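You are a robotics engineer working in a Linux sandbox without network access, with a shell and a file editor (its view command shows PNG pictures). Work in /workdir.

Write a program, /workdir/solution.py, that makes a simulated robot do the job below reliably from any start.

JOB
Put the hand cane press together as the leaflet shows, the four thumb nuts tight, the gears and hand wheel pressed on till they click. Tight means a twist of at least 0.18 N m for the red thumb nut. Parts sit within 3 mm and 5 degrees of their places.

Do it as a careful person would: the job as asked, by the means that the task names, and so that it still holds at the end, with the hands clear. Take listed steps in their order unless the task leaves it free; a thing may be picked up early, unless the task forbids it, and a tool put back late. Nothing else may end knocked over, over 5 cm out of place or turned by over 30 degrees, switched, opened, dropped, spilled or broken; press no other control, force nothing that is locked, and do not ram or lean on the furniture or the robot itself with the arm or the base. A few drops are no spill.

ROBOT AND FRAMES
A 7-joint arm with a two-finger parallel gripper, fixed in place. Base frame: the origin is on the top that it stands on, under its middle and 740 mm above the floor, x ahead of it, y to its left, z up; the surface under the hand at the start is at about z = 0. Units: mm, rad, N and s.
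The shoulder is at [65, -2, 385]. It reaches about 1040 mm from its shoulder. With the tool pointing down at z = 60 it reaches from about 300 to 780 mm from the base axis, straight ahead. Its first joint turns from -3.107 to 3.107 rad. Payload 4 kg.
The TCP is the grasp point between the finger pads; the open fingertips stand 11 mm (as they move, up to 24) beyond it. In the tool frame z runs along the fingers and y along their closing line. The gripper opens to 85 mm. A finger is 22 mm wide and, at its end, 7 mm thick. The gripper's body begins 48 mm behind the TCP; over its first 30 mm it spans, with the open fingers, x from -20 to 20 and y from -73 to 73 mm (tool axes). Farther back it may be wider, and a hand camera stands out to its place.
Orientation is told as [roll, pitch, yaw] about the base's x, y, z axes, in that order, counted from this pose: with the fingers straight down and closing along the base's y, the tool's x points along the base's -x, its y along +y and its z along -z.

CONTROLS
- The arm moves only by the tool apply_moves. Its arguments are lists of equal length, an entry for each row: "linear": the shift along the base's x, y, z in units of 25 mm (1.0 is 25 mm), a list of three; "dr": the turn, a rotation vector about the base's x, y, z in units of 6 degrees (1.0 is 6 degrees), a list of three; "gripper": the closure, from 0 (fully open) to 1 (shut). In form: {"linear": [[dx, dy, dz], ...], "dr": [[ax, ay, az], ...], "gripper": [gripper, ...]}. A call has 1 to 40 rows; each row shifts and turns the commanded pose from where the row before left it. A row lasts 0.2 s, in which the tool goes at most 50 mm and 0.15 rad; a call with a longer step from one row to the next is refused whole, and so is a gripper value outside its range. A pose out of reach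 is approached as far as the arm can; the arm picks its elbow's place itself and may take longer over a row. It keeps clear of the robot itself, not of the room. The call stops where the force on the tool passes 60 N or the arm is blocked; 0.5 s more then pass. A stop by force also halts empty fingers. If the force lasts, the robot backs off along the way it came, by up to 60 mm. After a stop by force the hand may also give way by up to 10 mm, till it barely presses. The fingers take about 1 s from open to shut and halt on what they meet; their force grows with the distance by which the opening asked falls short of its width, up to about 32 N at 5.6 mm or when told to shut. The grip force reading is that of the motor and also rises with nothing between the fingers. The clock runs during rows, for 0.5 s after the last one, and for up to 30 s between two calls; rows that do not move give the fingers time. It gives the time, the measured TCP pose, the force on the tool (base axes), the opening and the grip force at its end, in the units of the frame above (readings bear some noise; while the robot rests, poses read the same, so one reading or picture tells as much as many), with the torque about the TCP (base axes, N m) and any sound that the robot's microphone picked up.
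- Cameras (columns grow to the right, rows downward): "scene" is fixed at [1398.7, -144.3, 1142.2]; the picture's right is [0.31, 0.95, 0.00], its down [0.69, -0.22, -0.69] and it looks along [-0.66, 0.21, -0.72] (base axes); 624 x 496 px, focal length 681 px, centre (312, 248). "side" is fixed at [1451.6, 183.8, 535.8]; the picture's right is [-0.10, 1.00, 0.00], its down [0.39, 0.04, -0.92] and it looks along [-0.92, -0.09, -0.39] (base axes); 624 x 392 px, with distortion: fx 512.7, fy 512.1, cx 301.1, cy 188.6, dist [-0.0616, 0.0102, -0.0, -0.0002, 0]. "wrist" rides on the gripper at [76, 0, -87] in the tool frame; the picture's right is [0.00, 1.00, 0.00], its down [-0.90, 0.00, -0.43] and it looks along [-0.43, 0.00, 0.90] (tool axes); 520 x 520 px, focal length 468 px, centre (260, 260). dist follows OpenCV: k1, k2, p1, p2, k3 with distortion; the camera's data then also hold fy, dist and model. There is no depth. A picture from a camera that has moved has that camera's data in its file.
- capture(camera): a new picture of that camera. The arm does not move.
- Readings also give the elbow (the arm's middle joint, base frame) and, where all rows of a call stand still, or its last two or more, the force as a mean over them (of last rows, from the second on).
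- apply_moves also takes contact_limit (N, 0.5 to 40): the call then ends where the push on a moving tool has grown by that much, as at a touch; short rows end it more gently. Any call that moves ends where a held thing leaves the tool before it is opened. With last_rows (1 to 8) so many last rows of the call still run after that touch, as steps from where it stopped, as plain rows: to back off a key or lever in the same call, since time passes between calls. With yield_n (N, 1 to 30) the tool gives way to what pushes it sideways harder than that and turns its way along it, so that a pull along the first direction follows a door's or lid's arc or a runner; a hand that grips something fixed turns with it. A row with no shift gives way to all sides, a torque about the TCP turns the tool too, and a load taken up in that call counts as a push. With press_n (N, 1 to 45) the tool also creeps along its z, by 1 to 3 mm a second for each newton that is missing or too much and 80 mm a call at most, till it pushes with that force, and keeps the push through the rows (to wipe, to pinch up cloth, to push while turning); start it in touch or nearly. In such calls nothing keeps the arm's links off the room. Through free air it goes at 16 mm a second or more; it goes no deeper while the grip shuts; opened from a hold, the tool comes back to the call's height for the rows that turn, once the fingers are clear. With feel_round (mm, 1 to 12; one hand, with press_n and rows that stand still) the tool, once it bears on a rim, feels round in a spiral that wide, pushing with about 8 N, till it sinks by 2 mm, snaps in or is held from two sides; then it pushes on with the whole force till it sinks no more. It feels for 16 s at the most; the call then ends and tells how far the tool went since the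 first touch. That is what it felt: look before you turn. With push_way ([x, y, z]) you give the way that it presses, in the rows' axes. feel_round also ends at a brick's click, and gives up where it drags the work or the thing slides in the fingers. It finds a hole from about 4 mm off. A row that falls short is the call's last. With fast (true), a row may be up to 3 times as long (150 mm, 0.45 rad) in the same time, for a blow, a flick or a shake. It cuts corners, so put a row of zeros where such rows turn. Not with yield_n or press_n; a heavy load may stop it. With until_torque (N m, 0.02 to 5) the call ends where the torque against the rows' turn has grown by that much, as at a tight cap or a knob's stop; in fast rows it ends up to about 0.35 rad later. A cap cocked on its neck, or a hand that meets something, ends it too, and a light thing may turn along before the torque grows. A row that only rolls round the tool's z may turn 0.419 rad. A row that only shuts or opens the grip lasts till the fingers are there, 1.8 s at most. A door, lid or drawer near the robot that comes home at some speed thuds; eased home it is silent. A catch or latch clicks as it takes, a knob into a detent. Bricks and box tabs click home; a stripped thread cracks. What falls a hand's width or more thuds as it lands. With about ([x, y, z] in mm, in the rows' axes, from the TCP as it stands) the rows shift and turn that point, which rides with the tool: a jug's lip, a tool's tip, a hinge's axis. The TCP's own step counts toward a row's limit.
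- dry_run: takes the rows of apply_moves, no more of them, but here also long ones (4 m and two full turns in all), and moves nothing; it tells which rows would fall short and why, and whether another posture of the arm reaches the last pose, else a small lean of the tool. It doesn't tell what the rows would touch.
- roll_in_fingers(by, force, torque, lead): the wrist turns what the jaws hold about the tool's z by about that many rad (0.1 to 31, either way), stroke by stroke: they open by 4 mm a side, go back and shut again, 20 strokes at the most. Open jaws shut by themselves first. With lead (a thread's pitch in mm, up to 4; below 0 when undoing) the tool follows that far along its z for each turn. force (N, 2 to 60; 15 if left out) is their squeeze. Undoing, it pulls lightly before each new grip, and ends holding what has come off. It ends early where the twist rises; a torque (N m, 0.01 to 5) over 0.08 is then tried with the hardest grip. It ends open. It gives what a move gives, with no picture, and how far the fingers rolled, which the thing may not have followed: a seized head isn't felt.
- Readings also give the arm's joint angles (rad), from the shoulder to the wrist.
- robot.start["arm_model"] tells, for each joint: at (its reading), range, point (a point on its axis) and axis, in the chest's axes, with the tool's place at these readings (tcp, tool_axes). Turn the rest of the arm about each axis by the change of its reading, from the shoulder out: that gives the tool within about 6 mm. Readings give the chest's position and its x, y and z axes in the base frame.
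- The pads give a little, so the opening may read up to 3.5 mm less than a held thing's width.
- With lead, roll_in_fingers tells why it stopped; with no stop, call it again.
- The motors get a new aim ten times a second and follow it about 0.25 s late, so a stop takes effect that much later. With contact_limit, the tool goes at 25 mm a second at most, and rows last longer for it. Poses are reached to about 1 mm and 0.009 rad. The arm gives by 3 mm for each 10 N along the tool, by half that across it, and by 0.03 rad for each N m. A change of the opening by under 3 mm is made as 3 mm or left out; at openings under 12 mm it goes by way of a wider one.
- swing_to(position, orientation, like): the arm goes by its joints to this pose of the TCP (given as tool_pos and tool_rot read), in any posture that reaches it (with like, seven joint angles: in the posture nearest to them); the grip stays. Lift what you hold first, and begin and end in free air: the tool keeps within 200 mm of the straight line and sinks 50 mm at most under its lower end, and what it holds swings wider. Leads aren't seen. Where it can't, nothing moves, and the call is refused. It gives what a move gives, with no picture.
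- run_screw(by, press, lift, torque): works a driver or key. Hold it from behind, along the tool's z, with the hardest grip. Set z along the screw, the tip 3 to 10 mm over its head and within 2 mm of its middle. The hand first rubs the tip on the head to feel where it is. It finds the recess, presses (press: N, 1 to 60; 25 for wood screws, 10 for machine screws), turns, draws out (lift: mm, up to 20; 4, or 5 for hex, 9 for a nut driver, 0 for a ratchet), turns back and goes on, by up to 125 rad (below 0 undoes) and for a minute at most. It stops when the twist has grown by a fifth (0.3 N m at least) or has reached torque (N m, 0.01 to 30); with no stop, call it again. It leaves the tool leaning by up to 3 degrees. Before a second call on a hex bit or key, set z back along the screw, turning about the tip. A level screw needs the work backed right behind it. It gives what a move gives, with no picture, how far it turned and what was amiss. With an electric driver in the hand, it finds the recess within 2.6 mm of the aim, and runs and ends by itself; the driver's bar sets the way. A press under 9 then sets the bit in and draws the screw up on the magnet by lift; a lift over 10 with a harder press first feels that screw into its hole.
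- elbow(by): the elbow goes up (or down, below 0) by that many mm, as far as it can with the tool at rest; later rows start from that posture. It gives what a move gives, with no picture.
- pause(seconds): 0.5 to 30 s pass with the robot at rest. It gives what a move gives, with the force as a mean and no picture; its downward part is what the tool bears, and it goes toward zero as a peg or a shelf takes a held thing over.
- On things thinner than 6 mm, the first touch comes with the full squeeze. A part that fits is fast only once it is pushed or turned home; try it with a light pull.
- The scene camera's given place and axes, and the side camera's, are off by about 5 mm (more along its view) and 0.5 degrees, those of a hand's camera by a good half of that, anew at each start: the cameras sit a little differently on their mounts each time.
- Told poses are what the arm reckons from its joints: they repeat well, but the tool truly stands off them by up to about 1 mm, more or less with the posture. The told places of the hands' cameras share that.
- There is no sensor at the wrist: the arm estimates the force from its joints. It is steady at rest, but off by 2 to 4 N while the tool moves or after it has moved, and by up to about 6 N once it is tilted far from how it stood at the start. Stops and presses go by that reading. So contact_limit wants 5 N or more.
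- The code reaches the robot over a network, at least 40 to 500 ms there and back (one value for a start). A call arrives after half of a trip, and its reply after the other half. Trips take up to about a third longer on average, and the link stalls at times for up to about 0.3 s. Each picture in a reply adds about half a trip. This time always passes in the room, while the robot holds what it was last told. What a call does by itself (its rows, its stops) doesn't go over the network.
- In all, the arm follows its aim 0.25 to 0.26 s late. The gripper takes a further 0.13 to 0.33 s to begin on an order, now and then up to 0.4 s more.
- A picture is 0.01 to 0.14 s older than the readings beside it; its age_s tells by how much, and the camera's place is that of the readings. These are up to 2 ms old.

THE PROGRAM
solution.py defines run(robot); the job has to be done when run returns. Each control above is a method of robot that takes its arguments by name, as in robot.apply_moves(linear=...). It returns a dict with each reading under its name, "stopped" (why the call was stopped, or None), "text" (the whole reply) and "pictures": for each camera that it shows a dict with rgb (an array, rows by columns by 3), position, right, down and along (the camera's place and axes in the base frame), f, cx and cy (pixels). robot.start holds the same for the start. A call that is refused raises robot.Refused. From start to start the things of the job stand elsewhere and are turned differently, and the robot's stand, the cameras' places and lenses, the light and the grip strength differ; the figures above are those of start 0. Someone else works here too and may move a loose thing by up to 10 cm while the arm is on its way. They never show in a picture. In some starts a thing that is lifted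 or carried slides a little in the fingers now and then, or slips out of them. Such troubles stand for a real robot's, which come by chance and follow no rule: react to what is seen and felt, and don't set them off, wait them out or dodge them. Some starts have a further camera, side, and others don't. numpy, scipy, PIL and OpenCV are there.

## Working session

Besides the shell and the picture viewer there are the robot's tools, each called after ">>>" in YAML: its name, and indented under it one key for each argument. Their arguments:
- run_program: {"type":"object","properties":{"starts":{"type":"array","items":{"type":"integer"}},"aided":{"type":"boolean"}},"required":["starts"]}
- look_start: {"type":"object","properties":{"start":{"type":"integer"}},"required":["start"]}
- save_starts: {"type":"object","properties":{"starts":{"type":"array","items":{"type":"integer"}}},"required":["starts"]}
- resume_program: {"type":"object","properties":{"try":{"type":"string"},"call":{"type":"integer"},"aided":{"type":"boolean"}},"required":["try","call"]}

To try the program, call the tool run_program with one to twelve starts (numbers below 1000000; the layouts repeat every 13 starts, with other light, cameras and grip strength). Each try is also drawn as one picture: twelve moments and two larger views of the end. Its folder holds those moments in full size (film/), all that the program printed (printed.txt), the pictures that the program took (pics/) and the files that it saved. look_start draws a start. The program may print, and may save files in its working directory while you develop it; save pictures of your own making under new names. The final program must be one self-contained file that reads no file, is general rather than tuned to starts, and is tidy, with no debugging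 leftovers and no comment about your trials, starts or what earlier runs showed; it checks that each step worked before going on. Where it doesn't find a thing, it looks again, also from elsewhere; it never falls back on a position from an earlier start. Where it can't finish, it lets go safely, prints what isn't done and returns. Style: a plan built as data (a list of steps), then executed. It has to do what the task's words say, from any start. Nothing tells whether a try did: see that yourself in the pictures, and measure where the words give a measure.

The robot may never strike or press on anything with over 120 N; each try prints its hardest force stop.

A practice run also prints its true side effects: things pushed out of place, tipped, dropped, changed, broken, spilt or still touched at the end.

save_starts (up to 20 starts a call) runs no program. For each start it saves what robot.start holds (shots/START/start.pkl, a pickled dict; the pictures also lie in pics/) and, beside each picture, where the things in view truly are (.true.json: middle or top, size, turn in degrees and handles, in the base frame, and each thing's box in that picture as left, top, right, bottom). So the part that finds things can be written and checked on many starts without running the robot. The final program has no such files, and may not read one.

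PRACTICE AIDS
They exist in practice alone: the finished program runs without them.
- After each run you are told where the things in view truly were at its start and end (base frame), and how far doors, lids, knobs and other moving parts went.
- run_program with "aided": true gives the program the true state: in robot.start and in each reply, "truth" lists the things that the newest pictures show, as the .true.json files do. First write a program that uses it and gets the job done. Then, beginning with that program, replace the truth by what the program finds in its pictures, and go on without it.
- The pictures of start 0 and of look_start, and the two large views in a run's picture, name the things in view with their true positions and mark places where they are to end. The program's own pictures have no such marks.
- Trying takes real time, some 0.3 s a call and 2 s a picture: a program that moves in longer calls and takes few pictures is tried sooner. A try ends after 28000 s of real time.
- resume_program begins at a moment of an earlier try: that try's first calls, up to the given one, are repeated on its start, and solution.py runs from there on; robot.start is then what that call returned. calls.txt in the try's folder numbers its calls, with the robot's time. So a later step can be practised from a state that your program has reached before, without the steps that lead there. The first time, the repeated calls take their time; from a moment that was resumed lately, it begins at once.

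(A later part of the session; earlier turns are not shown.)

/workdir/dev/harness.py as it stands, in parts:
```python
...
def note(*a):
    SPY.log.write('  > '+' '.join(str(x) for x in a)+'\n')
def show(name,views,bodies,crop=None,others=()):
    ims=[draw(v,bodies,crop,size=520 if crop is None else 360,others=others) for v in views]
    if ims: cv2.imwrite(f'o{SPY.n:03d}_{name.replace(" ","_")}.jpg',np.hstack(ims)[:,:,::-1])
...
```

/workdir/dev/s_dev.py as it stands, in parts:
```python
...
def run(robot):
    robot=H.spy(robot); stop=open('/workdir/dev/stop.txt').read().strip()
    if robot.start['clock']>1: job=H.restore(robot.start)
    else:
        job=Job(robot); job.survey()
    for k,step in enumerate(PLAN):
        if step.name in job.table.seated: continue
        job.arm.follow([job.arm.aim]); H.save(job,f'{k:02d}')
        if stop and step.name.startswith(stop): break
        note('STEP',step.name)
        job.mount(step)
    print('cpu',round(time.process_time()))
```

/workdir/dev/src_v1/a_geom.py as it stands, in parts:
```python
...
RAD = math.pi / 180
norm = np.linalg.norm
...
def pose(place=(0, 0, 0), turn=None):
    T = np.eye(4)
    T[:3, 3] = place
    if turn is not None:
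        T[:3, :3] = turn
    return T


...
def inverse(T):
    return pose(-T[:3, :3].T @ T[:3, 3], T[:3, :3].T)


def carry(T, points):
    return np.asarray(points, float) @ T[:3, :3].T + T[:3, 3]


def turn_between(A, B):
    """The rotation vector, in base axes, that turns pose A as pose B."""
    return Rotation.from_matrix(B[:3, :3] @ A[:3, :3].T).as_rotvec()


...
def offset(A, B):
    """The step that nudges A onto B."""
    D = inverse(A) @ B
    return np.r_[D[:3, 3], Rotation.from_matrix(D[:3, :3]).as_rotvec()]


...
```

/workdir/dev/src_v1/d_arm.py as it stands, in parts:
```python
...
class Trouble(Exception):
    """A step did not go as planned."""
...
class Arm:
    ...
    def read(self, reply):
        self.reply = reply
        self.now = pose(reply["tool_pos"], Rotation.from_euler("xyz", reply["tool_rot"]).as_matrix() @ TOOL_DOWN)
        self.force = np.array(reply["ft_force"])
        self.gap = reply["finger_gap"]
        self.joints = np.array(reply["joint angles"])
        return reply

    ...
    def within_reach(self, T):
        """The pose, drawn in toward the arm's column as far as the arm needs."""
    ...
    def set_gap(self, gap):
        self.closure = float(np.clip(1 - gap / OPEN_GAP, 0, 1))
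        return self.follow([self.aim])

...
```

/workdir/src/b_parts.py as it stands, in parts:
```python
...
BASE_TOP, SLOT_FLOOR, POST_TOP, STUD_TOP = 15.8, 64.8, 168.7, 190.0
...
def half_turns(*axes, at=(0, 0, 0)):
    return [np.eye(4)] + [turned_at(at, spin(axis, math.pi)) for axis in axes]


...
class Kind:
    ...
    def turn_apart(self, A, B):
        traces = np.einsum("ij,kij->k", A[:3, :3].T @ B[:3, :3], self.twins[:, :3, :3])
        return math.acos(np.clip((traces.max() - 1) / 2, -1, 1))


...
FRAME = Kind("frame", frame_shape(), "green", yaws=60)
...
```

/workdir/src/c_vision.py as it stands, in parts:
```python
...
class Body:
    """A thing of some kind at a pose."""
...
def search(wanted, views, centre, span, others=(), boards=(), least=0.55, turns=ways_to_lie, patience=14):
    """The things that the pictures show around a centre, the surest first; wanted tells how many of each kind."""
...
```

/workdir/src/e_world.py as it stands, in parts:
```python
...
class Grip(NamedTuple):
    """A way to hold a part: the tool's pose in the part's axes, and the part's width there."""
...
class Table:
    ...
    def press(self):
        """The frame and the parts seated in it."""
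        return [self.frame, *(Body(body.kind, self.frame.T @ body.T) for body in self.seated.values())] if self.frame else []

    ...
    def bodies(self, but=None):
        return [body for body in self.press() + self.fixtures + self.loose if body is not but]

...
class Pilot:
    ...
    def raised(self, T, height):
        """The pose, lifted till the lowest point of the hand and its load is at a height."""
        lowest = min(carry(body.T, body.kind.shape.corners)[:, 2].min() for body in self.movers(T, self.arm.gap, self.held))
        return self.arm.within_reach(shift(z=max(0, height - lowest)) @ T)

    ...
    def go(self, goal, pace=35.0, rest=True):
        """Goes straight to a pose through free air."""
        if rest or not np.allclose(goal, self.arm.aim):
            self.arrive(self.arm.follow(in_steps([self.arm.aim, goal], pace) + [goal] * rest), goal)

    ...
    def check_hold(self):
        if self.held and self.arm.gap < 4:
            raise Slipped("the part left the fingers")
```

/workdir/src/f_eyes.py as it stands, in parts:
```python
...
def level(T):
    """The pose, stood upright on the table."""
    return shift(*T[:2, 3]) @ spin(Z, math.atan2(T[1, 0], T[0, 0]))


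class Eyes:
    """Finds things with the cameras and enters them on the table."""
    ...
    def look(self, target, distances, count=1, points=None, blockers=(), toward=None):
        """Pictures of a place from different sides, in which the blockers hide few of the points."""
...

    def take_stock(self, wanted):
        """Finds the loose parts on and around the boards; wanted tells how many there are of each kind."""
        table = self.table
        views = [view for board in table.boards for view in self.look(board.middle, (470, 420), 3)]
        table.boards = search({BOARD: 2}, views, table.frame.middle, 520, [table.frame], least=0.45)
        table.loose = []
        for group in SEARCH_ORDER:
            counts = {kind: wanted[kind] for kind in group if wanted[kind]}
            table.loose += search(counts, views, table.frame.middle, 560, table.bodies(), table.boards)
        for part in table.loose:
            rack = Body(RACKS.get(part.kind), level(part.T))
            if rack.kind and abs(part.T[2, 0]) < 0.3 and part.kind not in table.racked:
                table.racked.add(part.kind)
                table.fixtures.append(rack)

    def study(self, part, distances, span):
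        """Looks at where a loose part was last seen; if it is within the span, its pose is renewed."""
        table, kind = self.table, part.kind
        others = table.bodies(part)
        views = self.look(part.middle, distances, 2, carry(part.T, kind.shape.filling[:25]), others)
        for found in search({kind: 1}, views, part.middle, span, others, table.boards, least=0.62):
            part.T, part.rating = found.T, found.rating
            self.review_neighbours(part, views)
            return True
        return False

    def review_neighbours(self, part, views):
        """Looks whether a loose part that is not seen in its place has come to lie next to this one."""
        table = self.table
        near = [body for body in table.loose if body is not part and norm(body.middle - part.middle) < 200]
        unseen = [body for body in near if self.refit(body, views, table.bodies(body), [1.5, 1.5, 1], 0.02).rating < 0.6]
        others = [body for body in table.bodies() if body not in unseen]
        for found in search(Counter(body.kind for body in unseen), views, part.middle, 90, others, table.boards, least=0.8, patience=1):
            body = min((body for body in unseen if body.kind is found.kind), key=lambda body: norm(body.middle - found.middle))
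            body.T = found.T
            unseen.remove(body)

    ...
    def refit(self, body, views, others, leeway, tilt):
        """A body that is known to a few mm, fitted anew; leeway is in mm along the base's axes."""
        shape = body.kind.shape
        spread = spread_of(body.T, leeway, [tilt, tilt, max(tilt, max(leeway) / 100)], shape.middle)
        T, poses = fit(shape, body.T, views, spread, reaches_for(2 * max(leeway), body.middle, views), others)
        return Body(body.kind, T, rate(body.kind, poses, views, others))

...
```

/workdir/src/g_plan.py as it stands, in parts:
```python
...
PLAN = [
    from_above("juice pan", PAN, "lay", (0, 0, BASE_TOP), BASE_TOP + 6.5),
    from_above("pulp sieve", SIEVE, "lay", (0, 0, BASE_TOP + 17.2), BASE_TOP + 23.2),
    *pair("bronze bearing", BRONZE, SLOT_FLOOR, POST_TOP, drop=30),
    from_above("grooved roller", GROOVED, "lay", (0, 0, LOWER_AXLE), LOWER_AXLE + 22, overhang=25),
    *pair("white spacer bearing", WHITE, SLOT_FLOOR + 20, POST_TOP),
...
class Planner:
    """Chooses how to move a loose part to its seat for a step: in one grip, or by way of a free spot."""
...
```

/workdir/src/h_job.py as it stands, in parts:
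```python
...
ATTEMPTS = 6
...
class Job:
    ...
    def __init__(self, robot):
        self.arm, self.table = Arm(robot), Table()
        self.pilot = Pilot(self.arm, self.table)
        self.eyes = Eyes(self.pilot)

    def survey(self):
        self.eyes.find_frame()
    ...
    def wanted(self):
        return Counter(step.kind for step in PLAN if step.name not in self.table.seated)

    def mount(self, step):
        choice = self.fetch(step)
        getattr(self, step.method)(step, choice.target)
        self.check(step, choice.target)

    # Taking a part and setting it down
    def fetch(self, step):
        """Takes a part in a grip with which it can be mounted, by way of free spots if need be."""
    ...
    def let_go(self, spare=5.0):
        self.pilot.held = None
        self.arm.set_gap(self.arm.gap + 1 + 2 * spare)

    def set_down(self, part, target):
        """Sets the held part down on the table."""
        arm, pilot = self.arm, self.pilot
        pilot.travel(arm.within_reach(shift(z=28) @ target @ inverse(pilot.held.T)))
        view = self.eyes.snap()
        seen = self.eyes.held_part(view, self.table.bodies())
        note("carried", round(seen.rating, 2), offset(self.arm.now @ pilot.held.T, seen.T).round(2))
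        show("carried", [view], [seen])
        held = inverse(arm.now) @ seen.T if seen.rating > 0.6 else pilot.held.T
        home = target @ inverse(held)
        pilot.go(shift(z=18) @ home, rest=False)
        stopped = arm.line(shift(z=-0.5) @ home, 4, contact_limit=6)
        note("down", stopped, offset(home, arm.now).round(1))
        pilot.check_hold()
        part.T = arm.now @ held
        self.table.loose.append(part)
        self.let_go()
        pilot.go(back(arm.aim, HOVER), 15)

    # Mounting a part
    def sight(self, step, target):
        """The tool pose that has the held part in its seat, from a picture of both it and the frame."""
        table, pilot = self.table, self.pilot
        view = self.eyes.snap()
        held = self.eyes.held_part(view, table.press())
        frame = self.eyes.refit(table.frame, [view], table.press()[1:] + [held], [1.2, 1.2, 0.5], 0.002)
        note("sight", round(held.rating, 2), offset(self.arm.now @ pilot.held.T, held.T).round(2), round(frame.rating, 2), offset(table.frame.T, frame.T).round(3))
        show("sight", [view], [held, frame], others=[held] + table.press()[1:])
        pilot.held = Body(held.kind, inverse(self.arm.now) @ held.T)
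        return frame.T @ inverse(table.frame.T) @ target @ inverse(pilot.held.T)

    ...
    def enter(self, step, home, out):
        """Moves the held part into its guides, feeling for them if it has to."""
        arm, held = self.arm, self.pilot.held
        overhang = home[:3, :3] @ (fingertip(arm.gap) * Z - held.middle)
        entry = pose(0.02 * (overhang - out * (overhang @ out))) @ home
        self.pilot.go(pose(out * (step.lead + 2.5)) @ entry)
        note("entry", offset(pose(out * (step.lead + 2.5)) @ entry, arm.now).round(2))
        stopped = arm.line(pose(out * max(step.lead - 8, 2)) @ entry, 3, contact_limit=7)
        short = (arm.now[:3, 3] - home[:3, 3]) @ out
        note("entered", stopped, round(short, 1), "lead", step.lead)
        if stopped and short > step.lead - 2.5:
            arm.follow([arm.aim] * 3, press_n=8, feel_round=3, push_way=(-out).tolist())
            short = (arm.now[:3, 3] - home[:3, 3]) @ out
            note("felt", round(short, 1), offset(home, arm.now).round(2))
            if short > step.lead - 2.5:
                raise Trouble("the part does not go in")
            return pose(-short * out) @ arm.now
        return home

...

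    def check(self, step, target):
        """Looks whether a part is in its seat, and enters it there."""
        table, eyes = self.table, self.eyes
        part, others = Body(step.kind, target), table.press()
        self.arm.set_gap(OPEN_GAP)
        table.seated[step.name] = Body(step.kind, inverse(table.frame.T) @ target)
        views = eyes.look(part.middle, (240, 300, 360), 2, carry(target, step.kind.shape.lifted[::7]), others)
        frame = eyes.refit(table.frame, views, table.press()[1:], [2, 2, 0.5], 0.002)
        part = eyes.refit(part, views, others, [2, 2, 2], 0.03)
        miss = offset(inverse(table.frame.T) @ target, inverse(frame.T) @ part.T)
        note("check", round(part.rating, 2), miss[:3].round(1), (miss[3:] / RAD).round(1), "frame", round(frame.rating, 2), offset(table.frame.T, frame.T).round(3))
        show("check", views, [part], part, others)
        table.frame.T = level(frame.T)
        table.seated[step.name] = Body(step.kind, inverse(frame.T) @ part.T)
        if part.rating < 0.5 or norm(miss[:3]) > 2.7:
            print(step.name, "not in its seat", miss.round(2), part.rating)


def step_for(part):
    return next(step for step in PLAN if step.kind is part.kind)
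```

View /workdir/v/a.png

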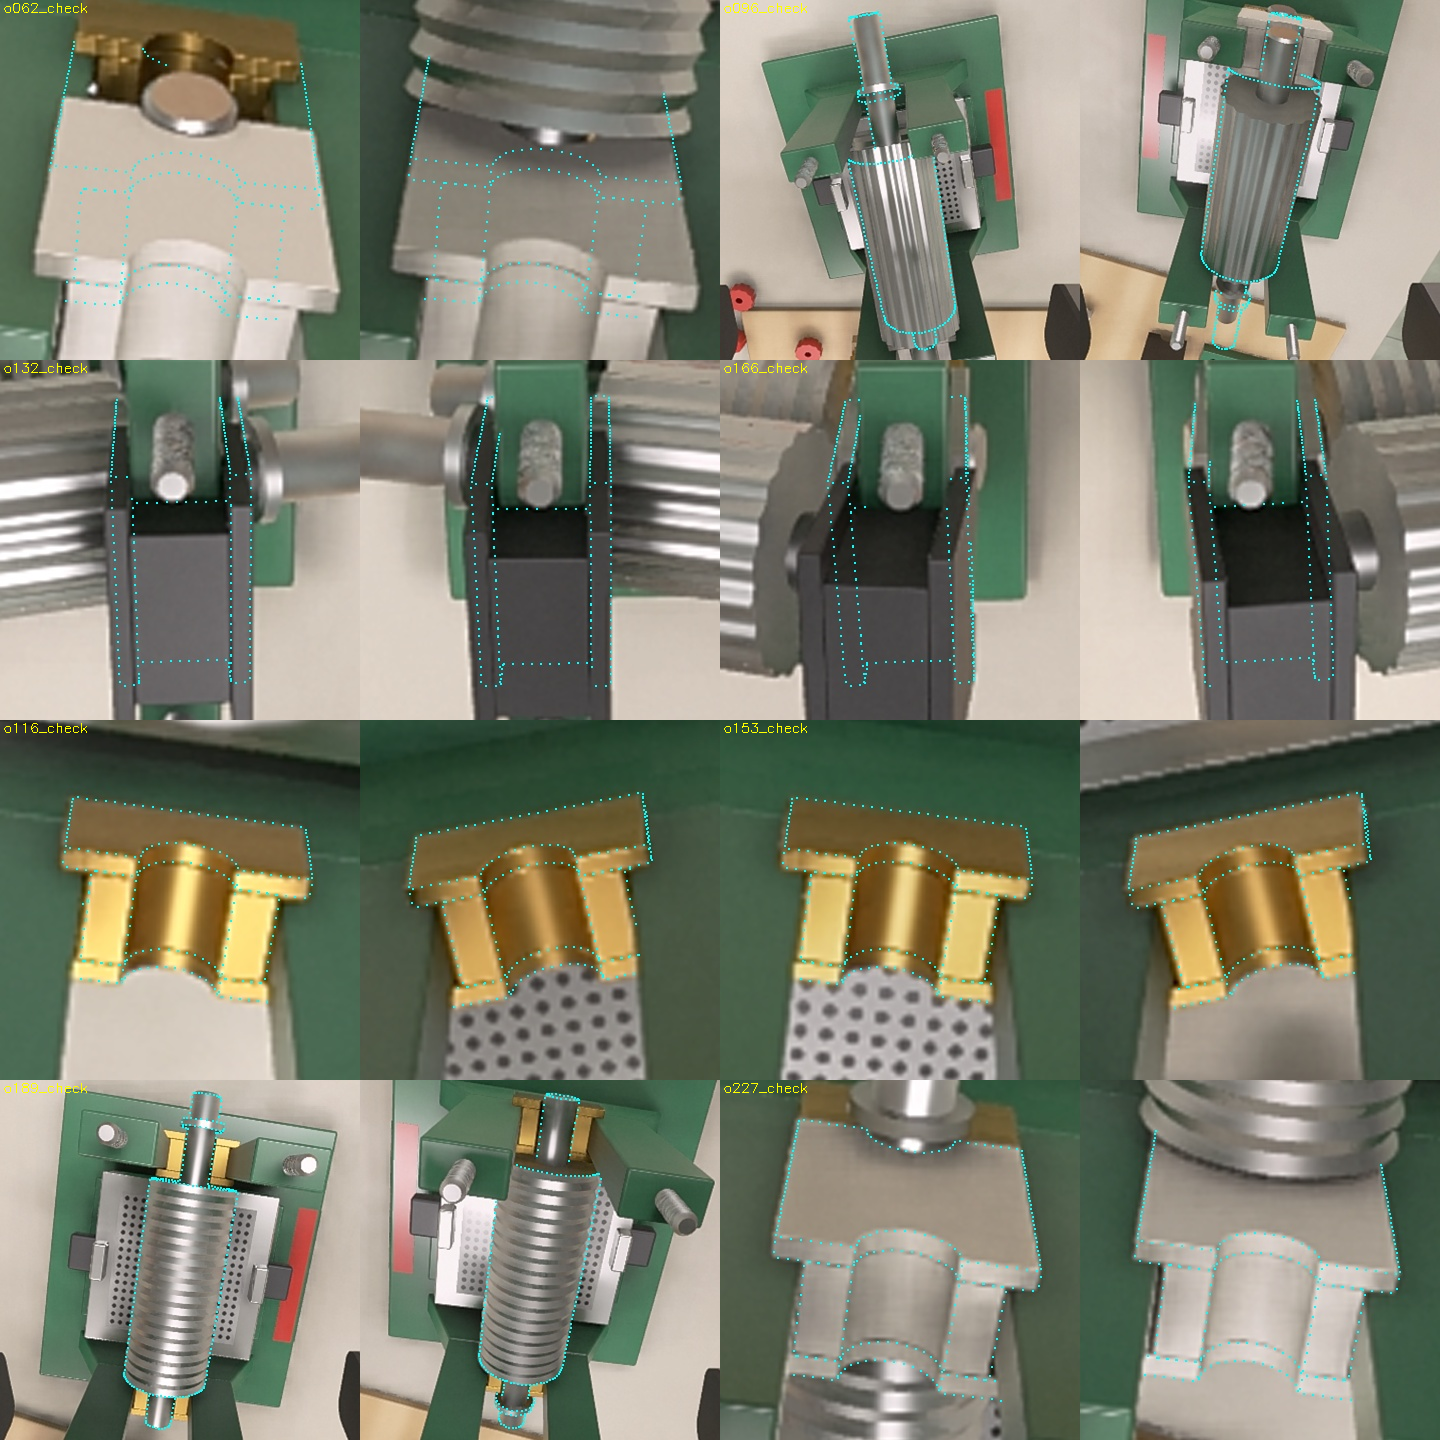

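```bash
cd /workdir
python3 - <<'EOF'
p='/workdir/src/f_eyes.py'; s=open(p).read()
s=s.replace('''    def take_stock(self, wanted):
        """Finds the loose parts on and around the boards; wanted tells how many there are of each kind."""
        table = self.table
        views = [view for board in table.boards for view in self.look(board.middle, (470, 420), 3)]
''','''    def review_frame(self):
        """Finds the frame anew, at or near where it stood, and gives the pictures taken for that."""
        table = self.table
        views = self.look(table.frame.middle, (440, 400, 360), 3)
        frame = self.refit(table.frame, views, table.press()[1:], [3, 3, 0.5], 0.002)
        if frame.rating < 0.75:
            for found in search({FRAME: 1}, views, frame.middle, 160, least=0.5):
                T = min((level(found.T) @ turn for turn in half_turns(Z)), key=lambda T: norm(turn_between(T, table.frame.T)))
                seated = [Body(body.kind, T @ body.T) for body in table.seated.values()]
                frame = max(frame, self.refit(Body(FRAME, T), views, seated, [3, 3, 0.5], 0.002), key=lambda body: body.rating)
        note("frame", round(frame.rating, 2), offset(table.frame.T, frame.T).round(2))
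        if frame.rating < 0.6:
            raise Trouble("the frame is not to be seen")
        table.frame.T = level(frame.T)
        return views

    def take_stock(self, wanted, views=()):
        """Finds the loose parts on and around the boards; wanted tells how many there are of each kind."""
        table = self.table
        views = [*views, *(view for board in table.boards for view in self.look(board.middle, (470, 420), 3))]
''')
s=s.replace('''        for found in search({kind: 1}, views, part.middle, span, others, table.boards, least=0.62):
            part.T, part.rating = found.T, found.rating
            self.review_neighbours(part, views)
            return True
        return False
''','''        found = max([self.refit(part, views, others, [2, 2, 1], 0.03), *search({kind: 1}, views, part.middle, span, others, table.boards)],
                    key=lambda body: body.rating)
        if found.rating < 0.66:
            return False
        part.T, part.rating = found.T, found.rating
        self.review_neighbours(part, views)
        return True
''')
s=s.replace('''        others = [body for body in table.bodies() if body not in unseen]
''','''        if not unseen:
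            return
        others = [body for body in table.bodies() if body not in unseen]
''')
open(p,'w').write(s)

p='/workdir/src/h_job.py'; s=open(p).read()
s=s.replace('''        self.eyes = Eyes(self.pilot)
''','''        self.eyes = Eyes(self.pilot)
        self.lost_at = None
''')
s=s.replace('''    def mount(self, step):
        choice = self.fetch(step)
        getattr(self, step.method)(step, choice.target)
        self.check(step, choice.target)
''','''    def carry_out(self, step):
        """Mounts a step's part; after any trouble it looks at the table anew and tries again."""
        for attempt in range(ATTEMPTS):
            try:
                if attempt:
                    self.recover(step)
                if step.name not in self.table.seated:
                    target = self.fetch(step).target
                    getattr(self, step.method)(step, target)
                    self.check(step, target)
                return
            except (Trouble, self.arm.robot.Refused) as trouble:
                print(f"{step.name}: {trouble}")
                note("TROUBLE", trouble, self.arm.now[:3, 3].round())
        raise Trouble(f"gave up on the {step.name}")

    def recover(self, step):
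        """Frees the hand and finds the frame and the loose parts again."""
        self.free_hand(step)
        views = self.eyes.review_frame()
        if self.lost_at is not None:
            place, self.lost_at = self.lost_at, None
            if norm((place - self.table.seat(step)[:3, 3])[:2]) < 80 and self.is_seated(step, self.table.seat(step)):
                return
            views += self.eyes.look(place * (1, 1, 0), (420, 360), 2)
        self.eyes.take_stock(self.wanted(), views)

    def free_hand(self, step):
        """Draws the hand back from the press, and sets down what it holds."""
        arm, pilot = self.arm, self.pilot
        arm.aim = arm.now
        held = pilot.held and Body(pilot.held.kind, arm.now @ pilot.held.T)
        if held and arm.gap < 4:
            pilot.held, self.lost_at = None, held.middle
        if held:
            seat = self.table.seat(step)[:3, 3]
            out = self.table.frame.T[:3, :3] @ step.out
            depth = (held.T[:3, 3] - seat) @ out
            if norm(held.middle - seat) < step.clear + 30:
                pilot.go(arm.within_reach(pose(out * max(0, step.clear - depth)) @ arm.now), 12)
        if pilot.held:
            held.T = arm.now @ pilot.held.T
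            relay = Planner(pilot, held, step_for(held)).relay(Grip(inverse(pilot.held.T), arm.gap, 0.0, False))
            if not relay.grip:
                raise Trouble("there is nowhere to set the part down")
            self.set_down(held, relay.target)
        pilot.go(pilot.raised(arm.aim, STUD_TOP + 30))
        arm.set_gap(OPEN_GAP)
''')
s=s.replace('''        pilot.held = Body(held.kind, inverse(self.arm.now) @ held.T)
        return frame.T''','''        if held.rating < 0.6:
            raise Trouble("the part has shifted in the fingers")
        if frame.rating < 0.6:
            raise Trouble("the frame is not where it was")
        pilot.held = Body(held.kind, inverse(self.arm.now) @ held.T)
        return frame.T''')
s=s.replace('''        note("entered", stopped, round(short, 1), "lead", step.lead)
''','''        note("entered", stopped, round(short, 1), "lead", round(step.lead))
        self.pilot.check_hold()
''')
s=s.replace('''        self.let_go()
        self.pilot.go(pose(out * step.clear) @ home)
''','''        self.pilot.check_hold()
        if (arm.now[:3, 3] - home[:3, 3]) @ out > max(depth, 0) + 5:
            raise Trouble("the part sticks on its way in")
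        self.let_go()
        self.pilot.go(pose(out * step.clear) @ home)
''')
a=s.index("    def check(")
s=s[:a]+'''    def check(self, step, target):
        if not self.is_seated(step, target):
            raise Trouble("the part is not in its seat")

    def is_seated(self, step, target):
        """Looks whether a part is in its seat, and if so enters it there."""
        table, eyes = self.table, self.eyes
        part, others = Body(step.kind, target), table.press()
        self.arm.set_gap(OPEN_GAP)
        table.loose.append(part)
        views = eyes.look(part.middle, (240, 300, 360), 2, carry(target, step.kind.shape.lifted[::7]), others)
        table.loose.remove(part)
        frame = eyes.refit(table.frame, views, others[1:] + [part], [2, 2, 0.5], 0.002)
        seat = inverse(table.frame.T) @ target
        if frame.rating > 0.7:
            table.frame.T = level(frame.T)
        for distance in (0, *np.geomspace(4, step.clear, 9)):
            seen = eyes.refit(Body(step.kind, frame.T @ pose(distance * step.out) @ seat), views, others, [2, 2, 2], 0.03)
            part = max(part, seen, key=lambda body: body.rating)
            if part.rating > 0.88:
                break
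        miss = offset(frame.T @ seat, part.T)
        astray, askew = norm(part.middle - carry(frame.T @ seat, step.kind.shape.middle)), step.kind.turn_apart(frame.T @ seat, part.T)
        note("check", round(part.rating, 2), miss[:3].round(1), (miss[3:] / RAD).round(1), "frame", round(frame.rating, 2), offset(table.frame.T, frame.T).round(3))
        show("check", views, [part], part, others)
        if part.rating > 0.7 and astray < 2.7 and askew < 4.5 * RAD:
            table.seated[step.name] = Body(step.kind, inverse(frame.T) @ part.T)
        return step.name in table.seated


def step_for(part):
    return next(step for step in PLAN if step.kind is part.kind)
'''
open(p,'w').write(s)
p='/workdir/dev/s_dev.py'; s=open(p).read()
s=s.replace("job.mount(step)","job.carry_out(step)")
open(p,'w').write(s)
p='/workdir/dev/harness.py'; s=open(p).read()
s+="    if not hasattr(job,'lost_at'): job.lost_at=None\n"
open(p,'w').write(s)
EOF
cp dev/s_dev.py solution.py; python3 -c "
import sys; sys.path.insert(0,'dev'); import harness"
```

```text
(no output)
```

>>> run_program:
  starts: [0,1,2,5,9]

```text
start 0: the program crashed; ended at 232 s after 77 calls; force stops 0; side effects: cp pan is still touched; picture: runs/018_start0/film.png
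truly, at the start (base frame, mm): green cane press frame middle [498.0, 237.0, 95.0], turned -107.0 degrees; steel juice pan middle [708.0, -159.0, 20.0], turned 64.0 degrees; pulp sieve middle [561.0, -38.0, 19.0], turned 135.0 degrees; bronze bearing middle [771.0, -71.0, 18.0], turned 135.0 degrees; white spacer bearing middle [732.0, -32.0, 31.0], turned 135.0 degrees; black pressure bearing middle [693.0, 7.0, 27.0], turned 135.0 degrees; green yoke middle [680.0, 69.0, 14.0], turned 135.0 degrees; bronze bearing middle [609.0, 122.0, 14.0], turned -69.0 degrees; white spacer bearing middle [785.0, 21.0, 31.0], turned 135.0 degrees; black pressure bearing middle [763.0, 77.0, 27.0], turned 30.0 degrees; green yoke middle [710.0, 180.0, 6.0], turned -131.0 degrees; grooved short roller middle [228.0, 345.0, 30.0], turned -136.0 degrees; fluted long roller middle [167.0, 299.0, 30.0], turned -134.0 degrees; red thumb nut middle [255.0, 417.0, 16.0], turned -111.0 degrees; red thumb nut middle [410.0, 376.0, 16.0], turned -24.0 degrees; red thumb nut middle [347.0, 534.0, 11.0], turned 180.0 degrees
truly, at the end (base frame, mm): green cane press frame middle [498.0, 237.0, 95.0], turned -107.0 degrees; steel juice pan middle [499.0, 237.0, 215.0], turned -107.0 degrees; pulp sieve middle [561.0, -38.0, 19.0], turned 135.0 degrees; bronze bearing middle [771.0, -71.0, 18.0], turned 135.0 degrees; white spacer bearing middle [732.0, -32.0, 31.0], turned 135.0 degrees; black pressure bearing middle [693.0, 7.0, 27.0], turned 135.0 degrees; green yoke middle [680.0, 69.0, 14.0], turned 135.0 degrees; bronze bearing middle [609.0, 122.0, 14.0], turned -69.0 degrees; white spacer bearing middle [785.0, 21.0, 31.0], turned 135.0 degrees; black pressure bearing middle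 [763.0, 77.0, 27.0], turned 30.0 degrees; green yoke middle [710.0, 180.0, 6.0], turned -131.0 degrees; grooved short roller middle [228.0, 345.0, 30.0], turned -136.0 degrees; fluted long roller middle [167.0, 299.0, 30.0], turned -134.0 degrees; red thumb nut middle [255.0, 417.0, 16.0], turned -111.0 degrees; red thumb nut middle [410.0, 376.0, 16.0], turned -24.0 degrees; red thumb nut middle [347.0, 534.0, 11.0], turned 180.0 degrees
juice pan: the frame is not where it was
juice pan: there is nowhere to set the part down
juice pan: there is nowhere to set the part down
juice pan: there is nowhere to set the part down
juice pan: there is nowhere to set the part down
juice pan: there is nowhere to set the part down
Traceback (most recent call last):
  File "solution.py", line 14, in run
    job.carry_out(step)
    ~~~~~~~~~~~~~^^^^^^
  File "/workdir/src/h_job.py", line 40, in carry_out
    raise Trouble(f"gave up on the {step.name}")
d_arm.Trouble: gave up on the juice pan

start 1: the program crashed; ended at 572 s after 231 calls; force stops 0; side effects: cp roller0 is still touched; picture: runs/018_start1/film.png
truly, at the start (base frame, mm): green cane press frame middle [338.0, -288.0, 95.0], turned 112.0 degrees; steel juice pan middle [-60.0, -244.0, 20.0], turned -95.0 degrees; pulp sieve middle [127.0, -220.0, 19.0], turned 0.0 degrees; bronze bearing middle [-45.0, -345.0, 18.0], turned 0.0 degrees; white spacer bearing middle [10.0, -345.0, 31.0], turned 0.0 degrees; black pressure bearing middle [65.0, -345.0, 27.0], turned 0.0 degrees; green yoke middle [118.0, -380.0, 14.0], turned 0.0 degrees; bronze bearing middle [-45.0, -420.0, 18.0], turned 0.0 degrees; white spacer bearing middle [10.0, -420.0, 31.0], turned 0.0 degrees; black pressure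 bearing middle [65.0, -420.0, 27.0], turned 0.0 degrees; green yoke middle [172.0, -380.0, 14.0], turned 0.0 degrees; grooved short roller middle [629.0, -243.0, 30.0], turned 90.0 degrees; fluted long roller middle [638.0, -168.0, 30.0], turned 92.0 degrees; red thumb nut middle [502.0, -401.0, 12.0], turned 61.0 degrees; red thumb nut middle [570.0, -424.0, 16.0], turned -1.0 degrees; red thumb nut middle [697.0, -479.0, 8.0], turned -121.0 degrees
truly, at the end (base frame, mm): green cane press frame middle [338.0, -288.0, 95.0], turned 112.0 degrees; steel juice pan middle [339.0, -287.0, 28.0], turned -67.0 degrees; pulp sieve middle [340.0, -287.0, 44.0], turned 112.0 degrees; bronze bearing middle [363.0, -347.0, 75.0], turned 112.0 degrees; white spacer bearing middle [10.0, -345.0, 31.0], turned 0.0 degrees; black pressure bearing middle [65.0, -345.0, 27.0], turned 0.0 degrees; green yoke middle [118.0, -380.0, 14.0], turned 0.0 degrees; bronze bearing middle [314.0, -228.0, 75.0], turned -67.0 degrees; white spacer bearing middle [10.0, -420.0, 31.0], turned 0.0 degrees; black pressure bearing middle [65.0, -420.0, 27.0], turned 0.0 degrees; green yoke middle [172.0, -380.0, 14.0], turned 0.0 degrees; grooved short roller middle [337.0, -280.0, 212.0], turned 22.0 degrees; fluted long roller middle [638.0, -168.0, 30.0], turned 94.0 degrees; red thumb nut middle [502.0, -401.0, 12.0], turned 61.0 degrees; red thumb nut middle [570.0, -424.0, 16.0], turned -1.0 degrees; red thumb nut middle [697.0, -479.0, 8.0], turned -121.0 degrees
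grooved roller: the frame is not where it was
grooved roller: there is nowhere to set the part down
grooved roller: there is nowhere to set the part down
grooved roller: there is nowhere to set the part down
grooved roller: there is nowhere to set the part down
grooved roller: there is nowhere to set the part down
Traceback (most recent call last):
  File "solution.py", line 14, in run
    job.carry_out(step)
    ~~~~~~~~~~~~~^^^^^^
  File "/workdir/src/h_job.py", line 40, in carry_out
    raise Trouble(f"gave up on the {step.name}")
d_arm.Trouble: gave up on the grooved roller

start 2: the program crashed; ended at 255 s after 79 calls; force stops 1, the hardest at 65 N; side effects: cp pan is still touched; picture: runs/018_start2/film.png
truly, at the start (base frame, mm): green cane press frame middle [577.0, -86.0, 95.0], turned -42.0 degrees; steel juice pan middle [255.0, -269.0, 20.0], turned 45.0 degrees; pulp sieve middle [351.0, -172.0, 19.0], turned 45.0 degrees; bronze bearing middle [294.0, -379.0, 18.0], turned 7.0 degrees; white spacer bearing middle [330.0, -331.0, 31.0], turned 129.0 degrees; black pressure bearing middle [396.0, -304.0, 27.0], turned 45.0 degrees; green yoke middle [437.0, -284.0, 14.0], turned 55.0 degrees; bronze bearing middle [458.0, -198.0, 18.0], turned -25.0 degrees; white spacer bearing middle [420.0, -413.0, 31.0], turned 113.0 degrees; black pressure bearing middle [449.0, -357.0, 27.0], turned 45.0 degrees; green yoke middle [581.0, -289.0, 11.0], turned -107.0 degrees; grooved short roller middle [734.0, 161.0, 30.0], turned 134.0 degrees; fluted long roller middle [688.0, 222.0, 30.0], turned 137.0 degrees; red thumb nut middle [849.0, 86.0, 16.0], turned -102.0 degrees; red thumb nut middle [809.0, 137.0, 16.0], turned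 107.0 degrees; red thumb nut middle [785.0, -76.0, 9.0], turned -54.0 degrees
truly, at the end (base frame, mm): green cane press frame middle [577.0, -86.0, 95.0], turned -42.0 degrees; steel juice pan middle [581.0, -89.0, 188.0], turned -42.0 degrees; pulp sieve middle [351.0, -172.0, 19.0], turned 45.0 degrees; bronze bearing middle [294.0, -379.0, 18.0], turned 7.0 degrees; white spacer bearing middle [330.0, -331.0, 31.0], turned 129.0 degrees; black pressure bearing middle [396.0, -304.0, 27.0], turned 45.0 degrees; green yoke middle [437.0, -284.0, 14.0], turned 55.0 degrees; bronze bearing middle [458.0, -198.0, 18.0], turned -24.0 degrees; white spacer bearing middle [420.0, -413.0, 31.0], turned 113.0 degrees; black pressure bearing middle [449.0, -357.0, 27.0], turned 45.0 degrees; green yoke middle [581.0, -289.0, 11.0], turned -107.0 degrees; grooved short roller middle [734.0, 161.0, 30.0], turned 134.0 degrees; fluted long roller middle [688.0, 222.0, 30.0], turned 137.0 degrees; red thumb nut middle [849.0, 86.0, 16.0], turned -102.0 degrees; red thumb nut middle [809.0, 137.0, 16.0], turned 107.0 degrees; red thumb nut middle [785.0, -76.0, 9.0], turned -54.0 degrees
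juice pan: stopped in row 11: the force on the tool passed its limit at 65 N (the readings are from after the stop); the commanded pose is now the measured one
juice pan: there is nowhere to set the part down
juice pan: there is nowhere to set the part down
juice pan: there is nowhere to set the part down
juice pan: there is nowhere to set the part down
juice pan: there is nowhere to set the part down
Traceback (most recent call last):
  File "solution.py", line 14, in run
    job.carry_out(step)
    ~~~~~~~~~~~~~^^^^^^
  File "/workdir/src/h_job.py", line 40, in carry_out
    raise Trouble(f"gave up on the {step.name}")
d_arm.Trouble: gave up on the juice pan

start 5: the program crashed; ended at 201 s after 81 calls; force stops 0; side effects: cp pan is still touched; picture: runs/018_start5/film.png
truly, at the start (base frame, mm): green cane press frame middle [416.0, 415.0, 95.0], turned -175.0 degrees; steel juice pan middle [270.0, 40.0, 20.0], turned 90.0 degrees; pulp sieve middle [264.0, 229.0, 19.0], turned 105.0 degrees; bronze bearing middle [376.0, -12.0, 18.0], turned 179.0 degrees; white spacer bearing middle [426.0, 279.0, 11.0], turned -7.0 degrees; black pressure bearing middle [367.0, 115.0, 27.0], turned -159.0 degrees; green yoke middle [430.0, 168.0, 14.0], turned 90.0 degrees; bronze bearing middle [443.0, 4.0, 18.0], turned 92.0 degrees; white spacer bearing middle [470.0, 60.0, 31.0], turned 90.0 degrees; black pressure bearing middle [458.0, 128.0, 27.0], turned 69.0 degrees; green yoke middle [530.0, 137.0, 11.0], turned 23.0 degrees; grooved short roller middle [305.0, 683.0, 30.0], turned 179.0 degrees; fluted long roller middle [230.0, 694.0, 30.0], turned -179.0 degrees; red thumb nut middle [401.0, 697.0, 16.0], turned -13.0 degrees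; red thumb nut middle [329.0, 541.0, 8.0], turned -41.0 degrees; red thumb nut middle [464.0, 598.0, 16.0], turned -172.0 degrees
truly, at the end (base frame, mm): green cane press frame middle [416.0, 415.0, 95.0], turned -175.0 degrees; steel juice pan middle [416.0, 415.0, 215.0], turned -175.0 degrees; pulp sieve middle [264.0, 229.0, 19.0], turned 105.0 degrees; bronze bearing middle [376.0, -12.0, 18.0], turned 179.0 degrees; white spacer bearing middle [426.0, 279.0, 11.0], turned -7.0 degrees; black pressure bearing middle [367.0, 115.0, 27.0], turned -159.0 degrees; green yoke middle [430.0, 168.0, 14.0], turned 90.0 degrees; bronze bearing middle [443.0, 4.0, 18.0], turned 92.0 degrees; white spacer bearing middle [470.0, 60.0, 31.0], turned 90.0 degrees; black pressure bearing middle [458.0, 128.0, 27.0], turned 69.0 degrees; green yoke middle [530.0, 137.0, 11.0], turned 23.0 degrees; grooved short roller middle [305.0, 683.0, 30.0], turned 179.0 degrees; fluted long roller middle [230.0, 694.0, 30.0], turned -179.0 degrees; red thumb nut middle [401.0, 697.0, 16.0], turned -13.0 degrees; red thumb nut middle [329.0, 541.0, 8.0], turned -41.0 degrees; red thumb nut middle [464.0, 598.0, 16.0], turned -172.0 degrees
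juice pan: the frame is not where it was
juice pan: there is nowhere to set the part down
juice pan: there is nowhere to set the part down
juice pan: there is nowhere to set the part down
juice pan: there is nowhere to set the part down
juice pan: there is nowhere to set the part down
Traceback (most recent call last):
  File "solution.py", line 14, in run
    job.carry_out(step)
    ~~~~~~~~~~~~~^^^^^^
  File "/workdir/src/h_job.py", line 40, in carry_out
    raise Trouble(f"gave up on the {step.name}")
d_arm.Trouble: gave up on the juice pan

start 9: the program ran to its end; ended at 1061 s after 492 calls; force stops 0; side effects: none; picture: runs/018_start9/film.png
truly, at the start (base frame, mm): green cane press frame middle [578.0, 24.0, 95.0], turned -41.0 degrees; steel juice pan middle [228.0, -271.0, 19.0], turned 117.0 degrees; pulp sieve middle [355.0, -109.0, 19.0], turned 46.0 degrees; bronze bearing middle [332.0, -354.0, 18.0], turned 129.0 degrees; white spacer bearing middle [522.0, -161.0, 27.0], turned 138.0 degrees; black pressure bearing middle [347.0, -219.0, 27.0], turned -35.0 degrees; green yoke middle [413.0, -160.0, 14.0], turned 135.0 degrees; bronze bearing middle [379.0, -372.0, 18.0], turned 46.0 degrees; white spacer bearing middle [417.0, -333.0, 31.0], turned 46.0 degrees; black pressure bearing middle [455.0, -293.0, 27.0], turned 46.0 degrees; green yoke middle [540.0, -263.0, 14.0], turned -129.0 degrees; grooved short roller middle [734.0, 232.0, 30.0], turned 134.0 degrees; fluted long roller middle [688.0, 292.0, 30.0], turned 136.0 degrees; red thumb nut middle [773.0, 36.0, 16.0], turned 171.0 degrees; red thumb nut middle [846.0, 56.0, 16.0], turned -115.0 degrees; red thumb nut middle [944.0, 134.0, 11.0], turned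 -70.0 degrees
truly, at the end (base frame, mm): green cane press frame middle [578.0, 24.0, 95.0], turned -41.0 degrees; steel juice pan middle [577.0, 24.0, 28.0], turned -42.0 degrees; pulp sieve middle [577.0, 23.0, 44.0], turned 138.0 degrees; bronze bearing middle [626.0, -18.0, 75.0], turned -42.0 degrees; white spacer bearing middle [530.0, 66.0, 108.0], turned -42.0 degrees; black pressure bearing middle [530.0, 66.0, 150.0], turned 138.0 degrees; green yoke middle [530.0, 66.0, 175.0], turned -41.0 degrees; bronze bearing middle [530.0, 67.0, 75.0], turned -42.0 degrees; white spacer bearing middle [626.0, -19.0, 108.0], turned 138.0 degrees; black pressure bearing middle [626.0, -19.0, 150.0], turned -41.0 degrees; green yoke middle [626.0, -19.0, 175.0], turned 139.0 degrees; grooved short roller middle [585.0, 19.0, 84.0], turned -132.0 degrees; fluted long roller middle [592.0, 12.0, 130.0], turned -133.0 degrees; red thumb nut middle [773.0, 36.0, 16.0], turned 171.0 degrees; red thumb nut middle [846.0, 56.0, 16.0], turned -115.0 degrees; red thumb nut middle [944.0, 134.0, 11.0], turned -70.0 degrees
cpu 170
```

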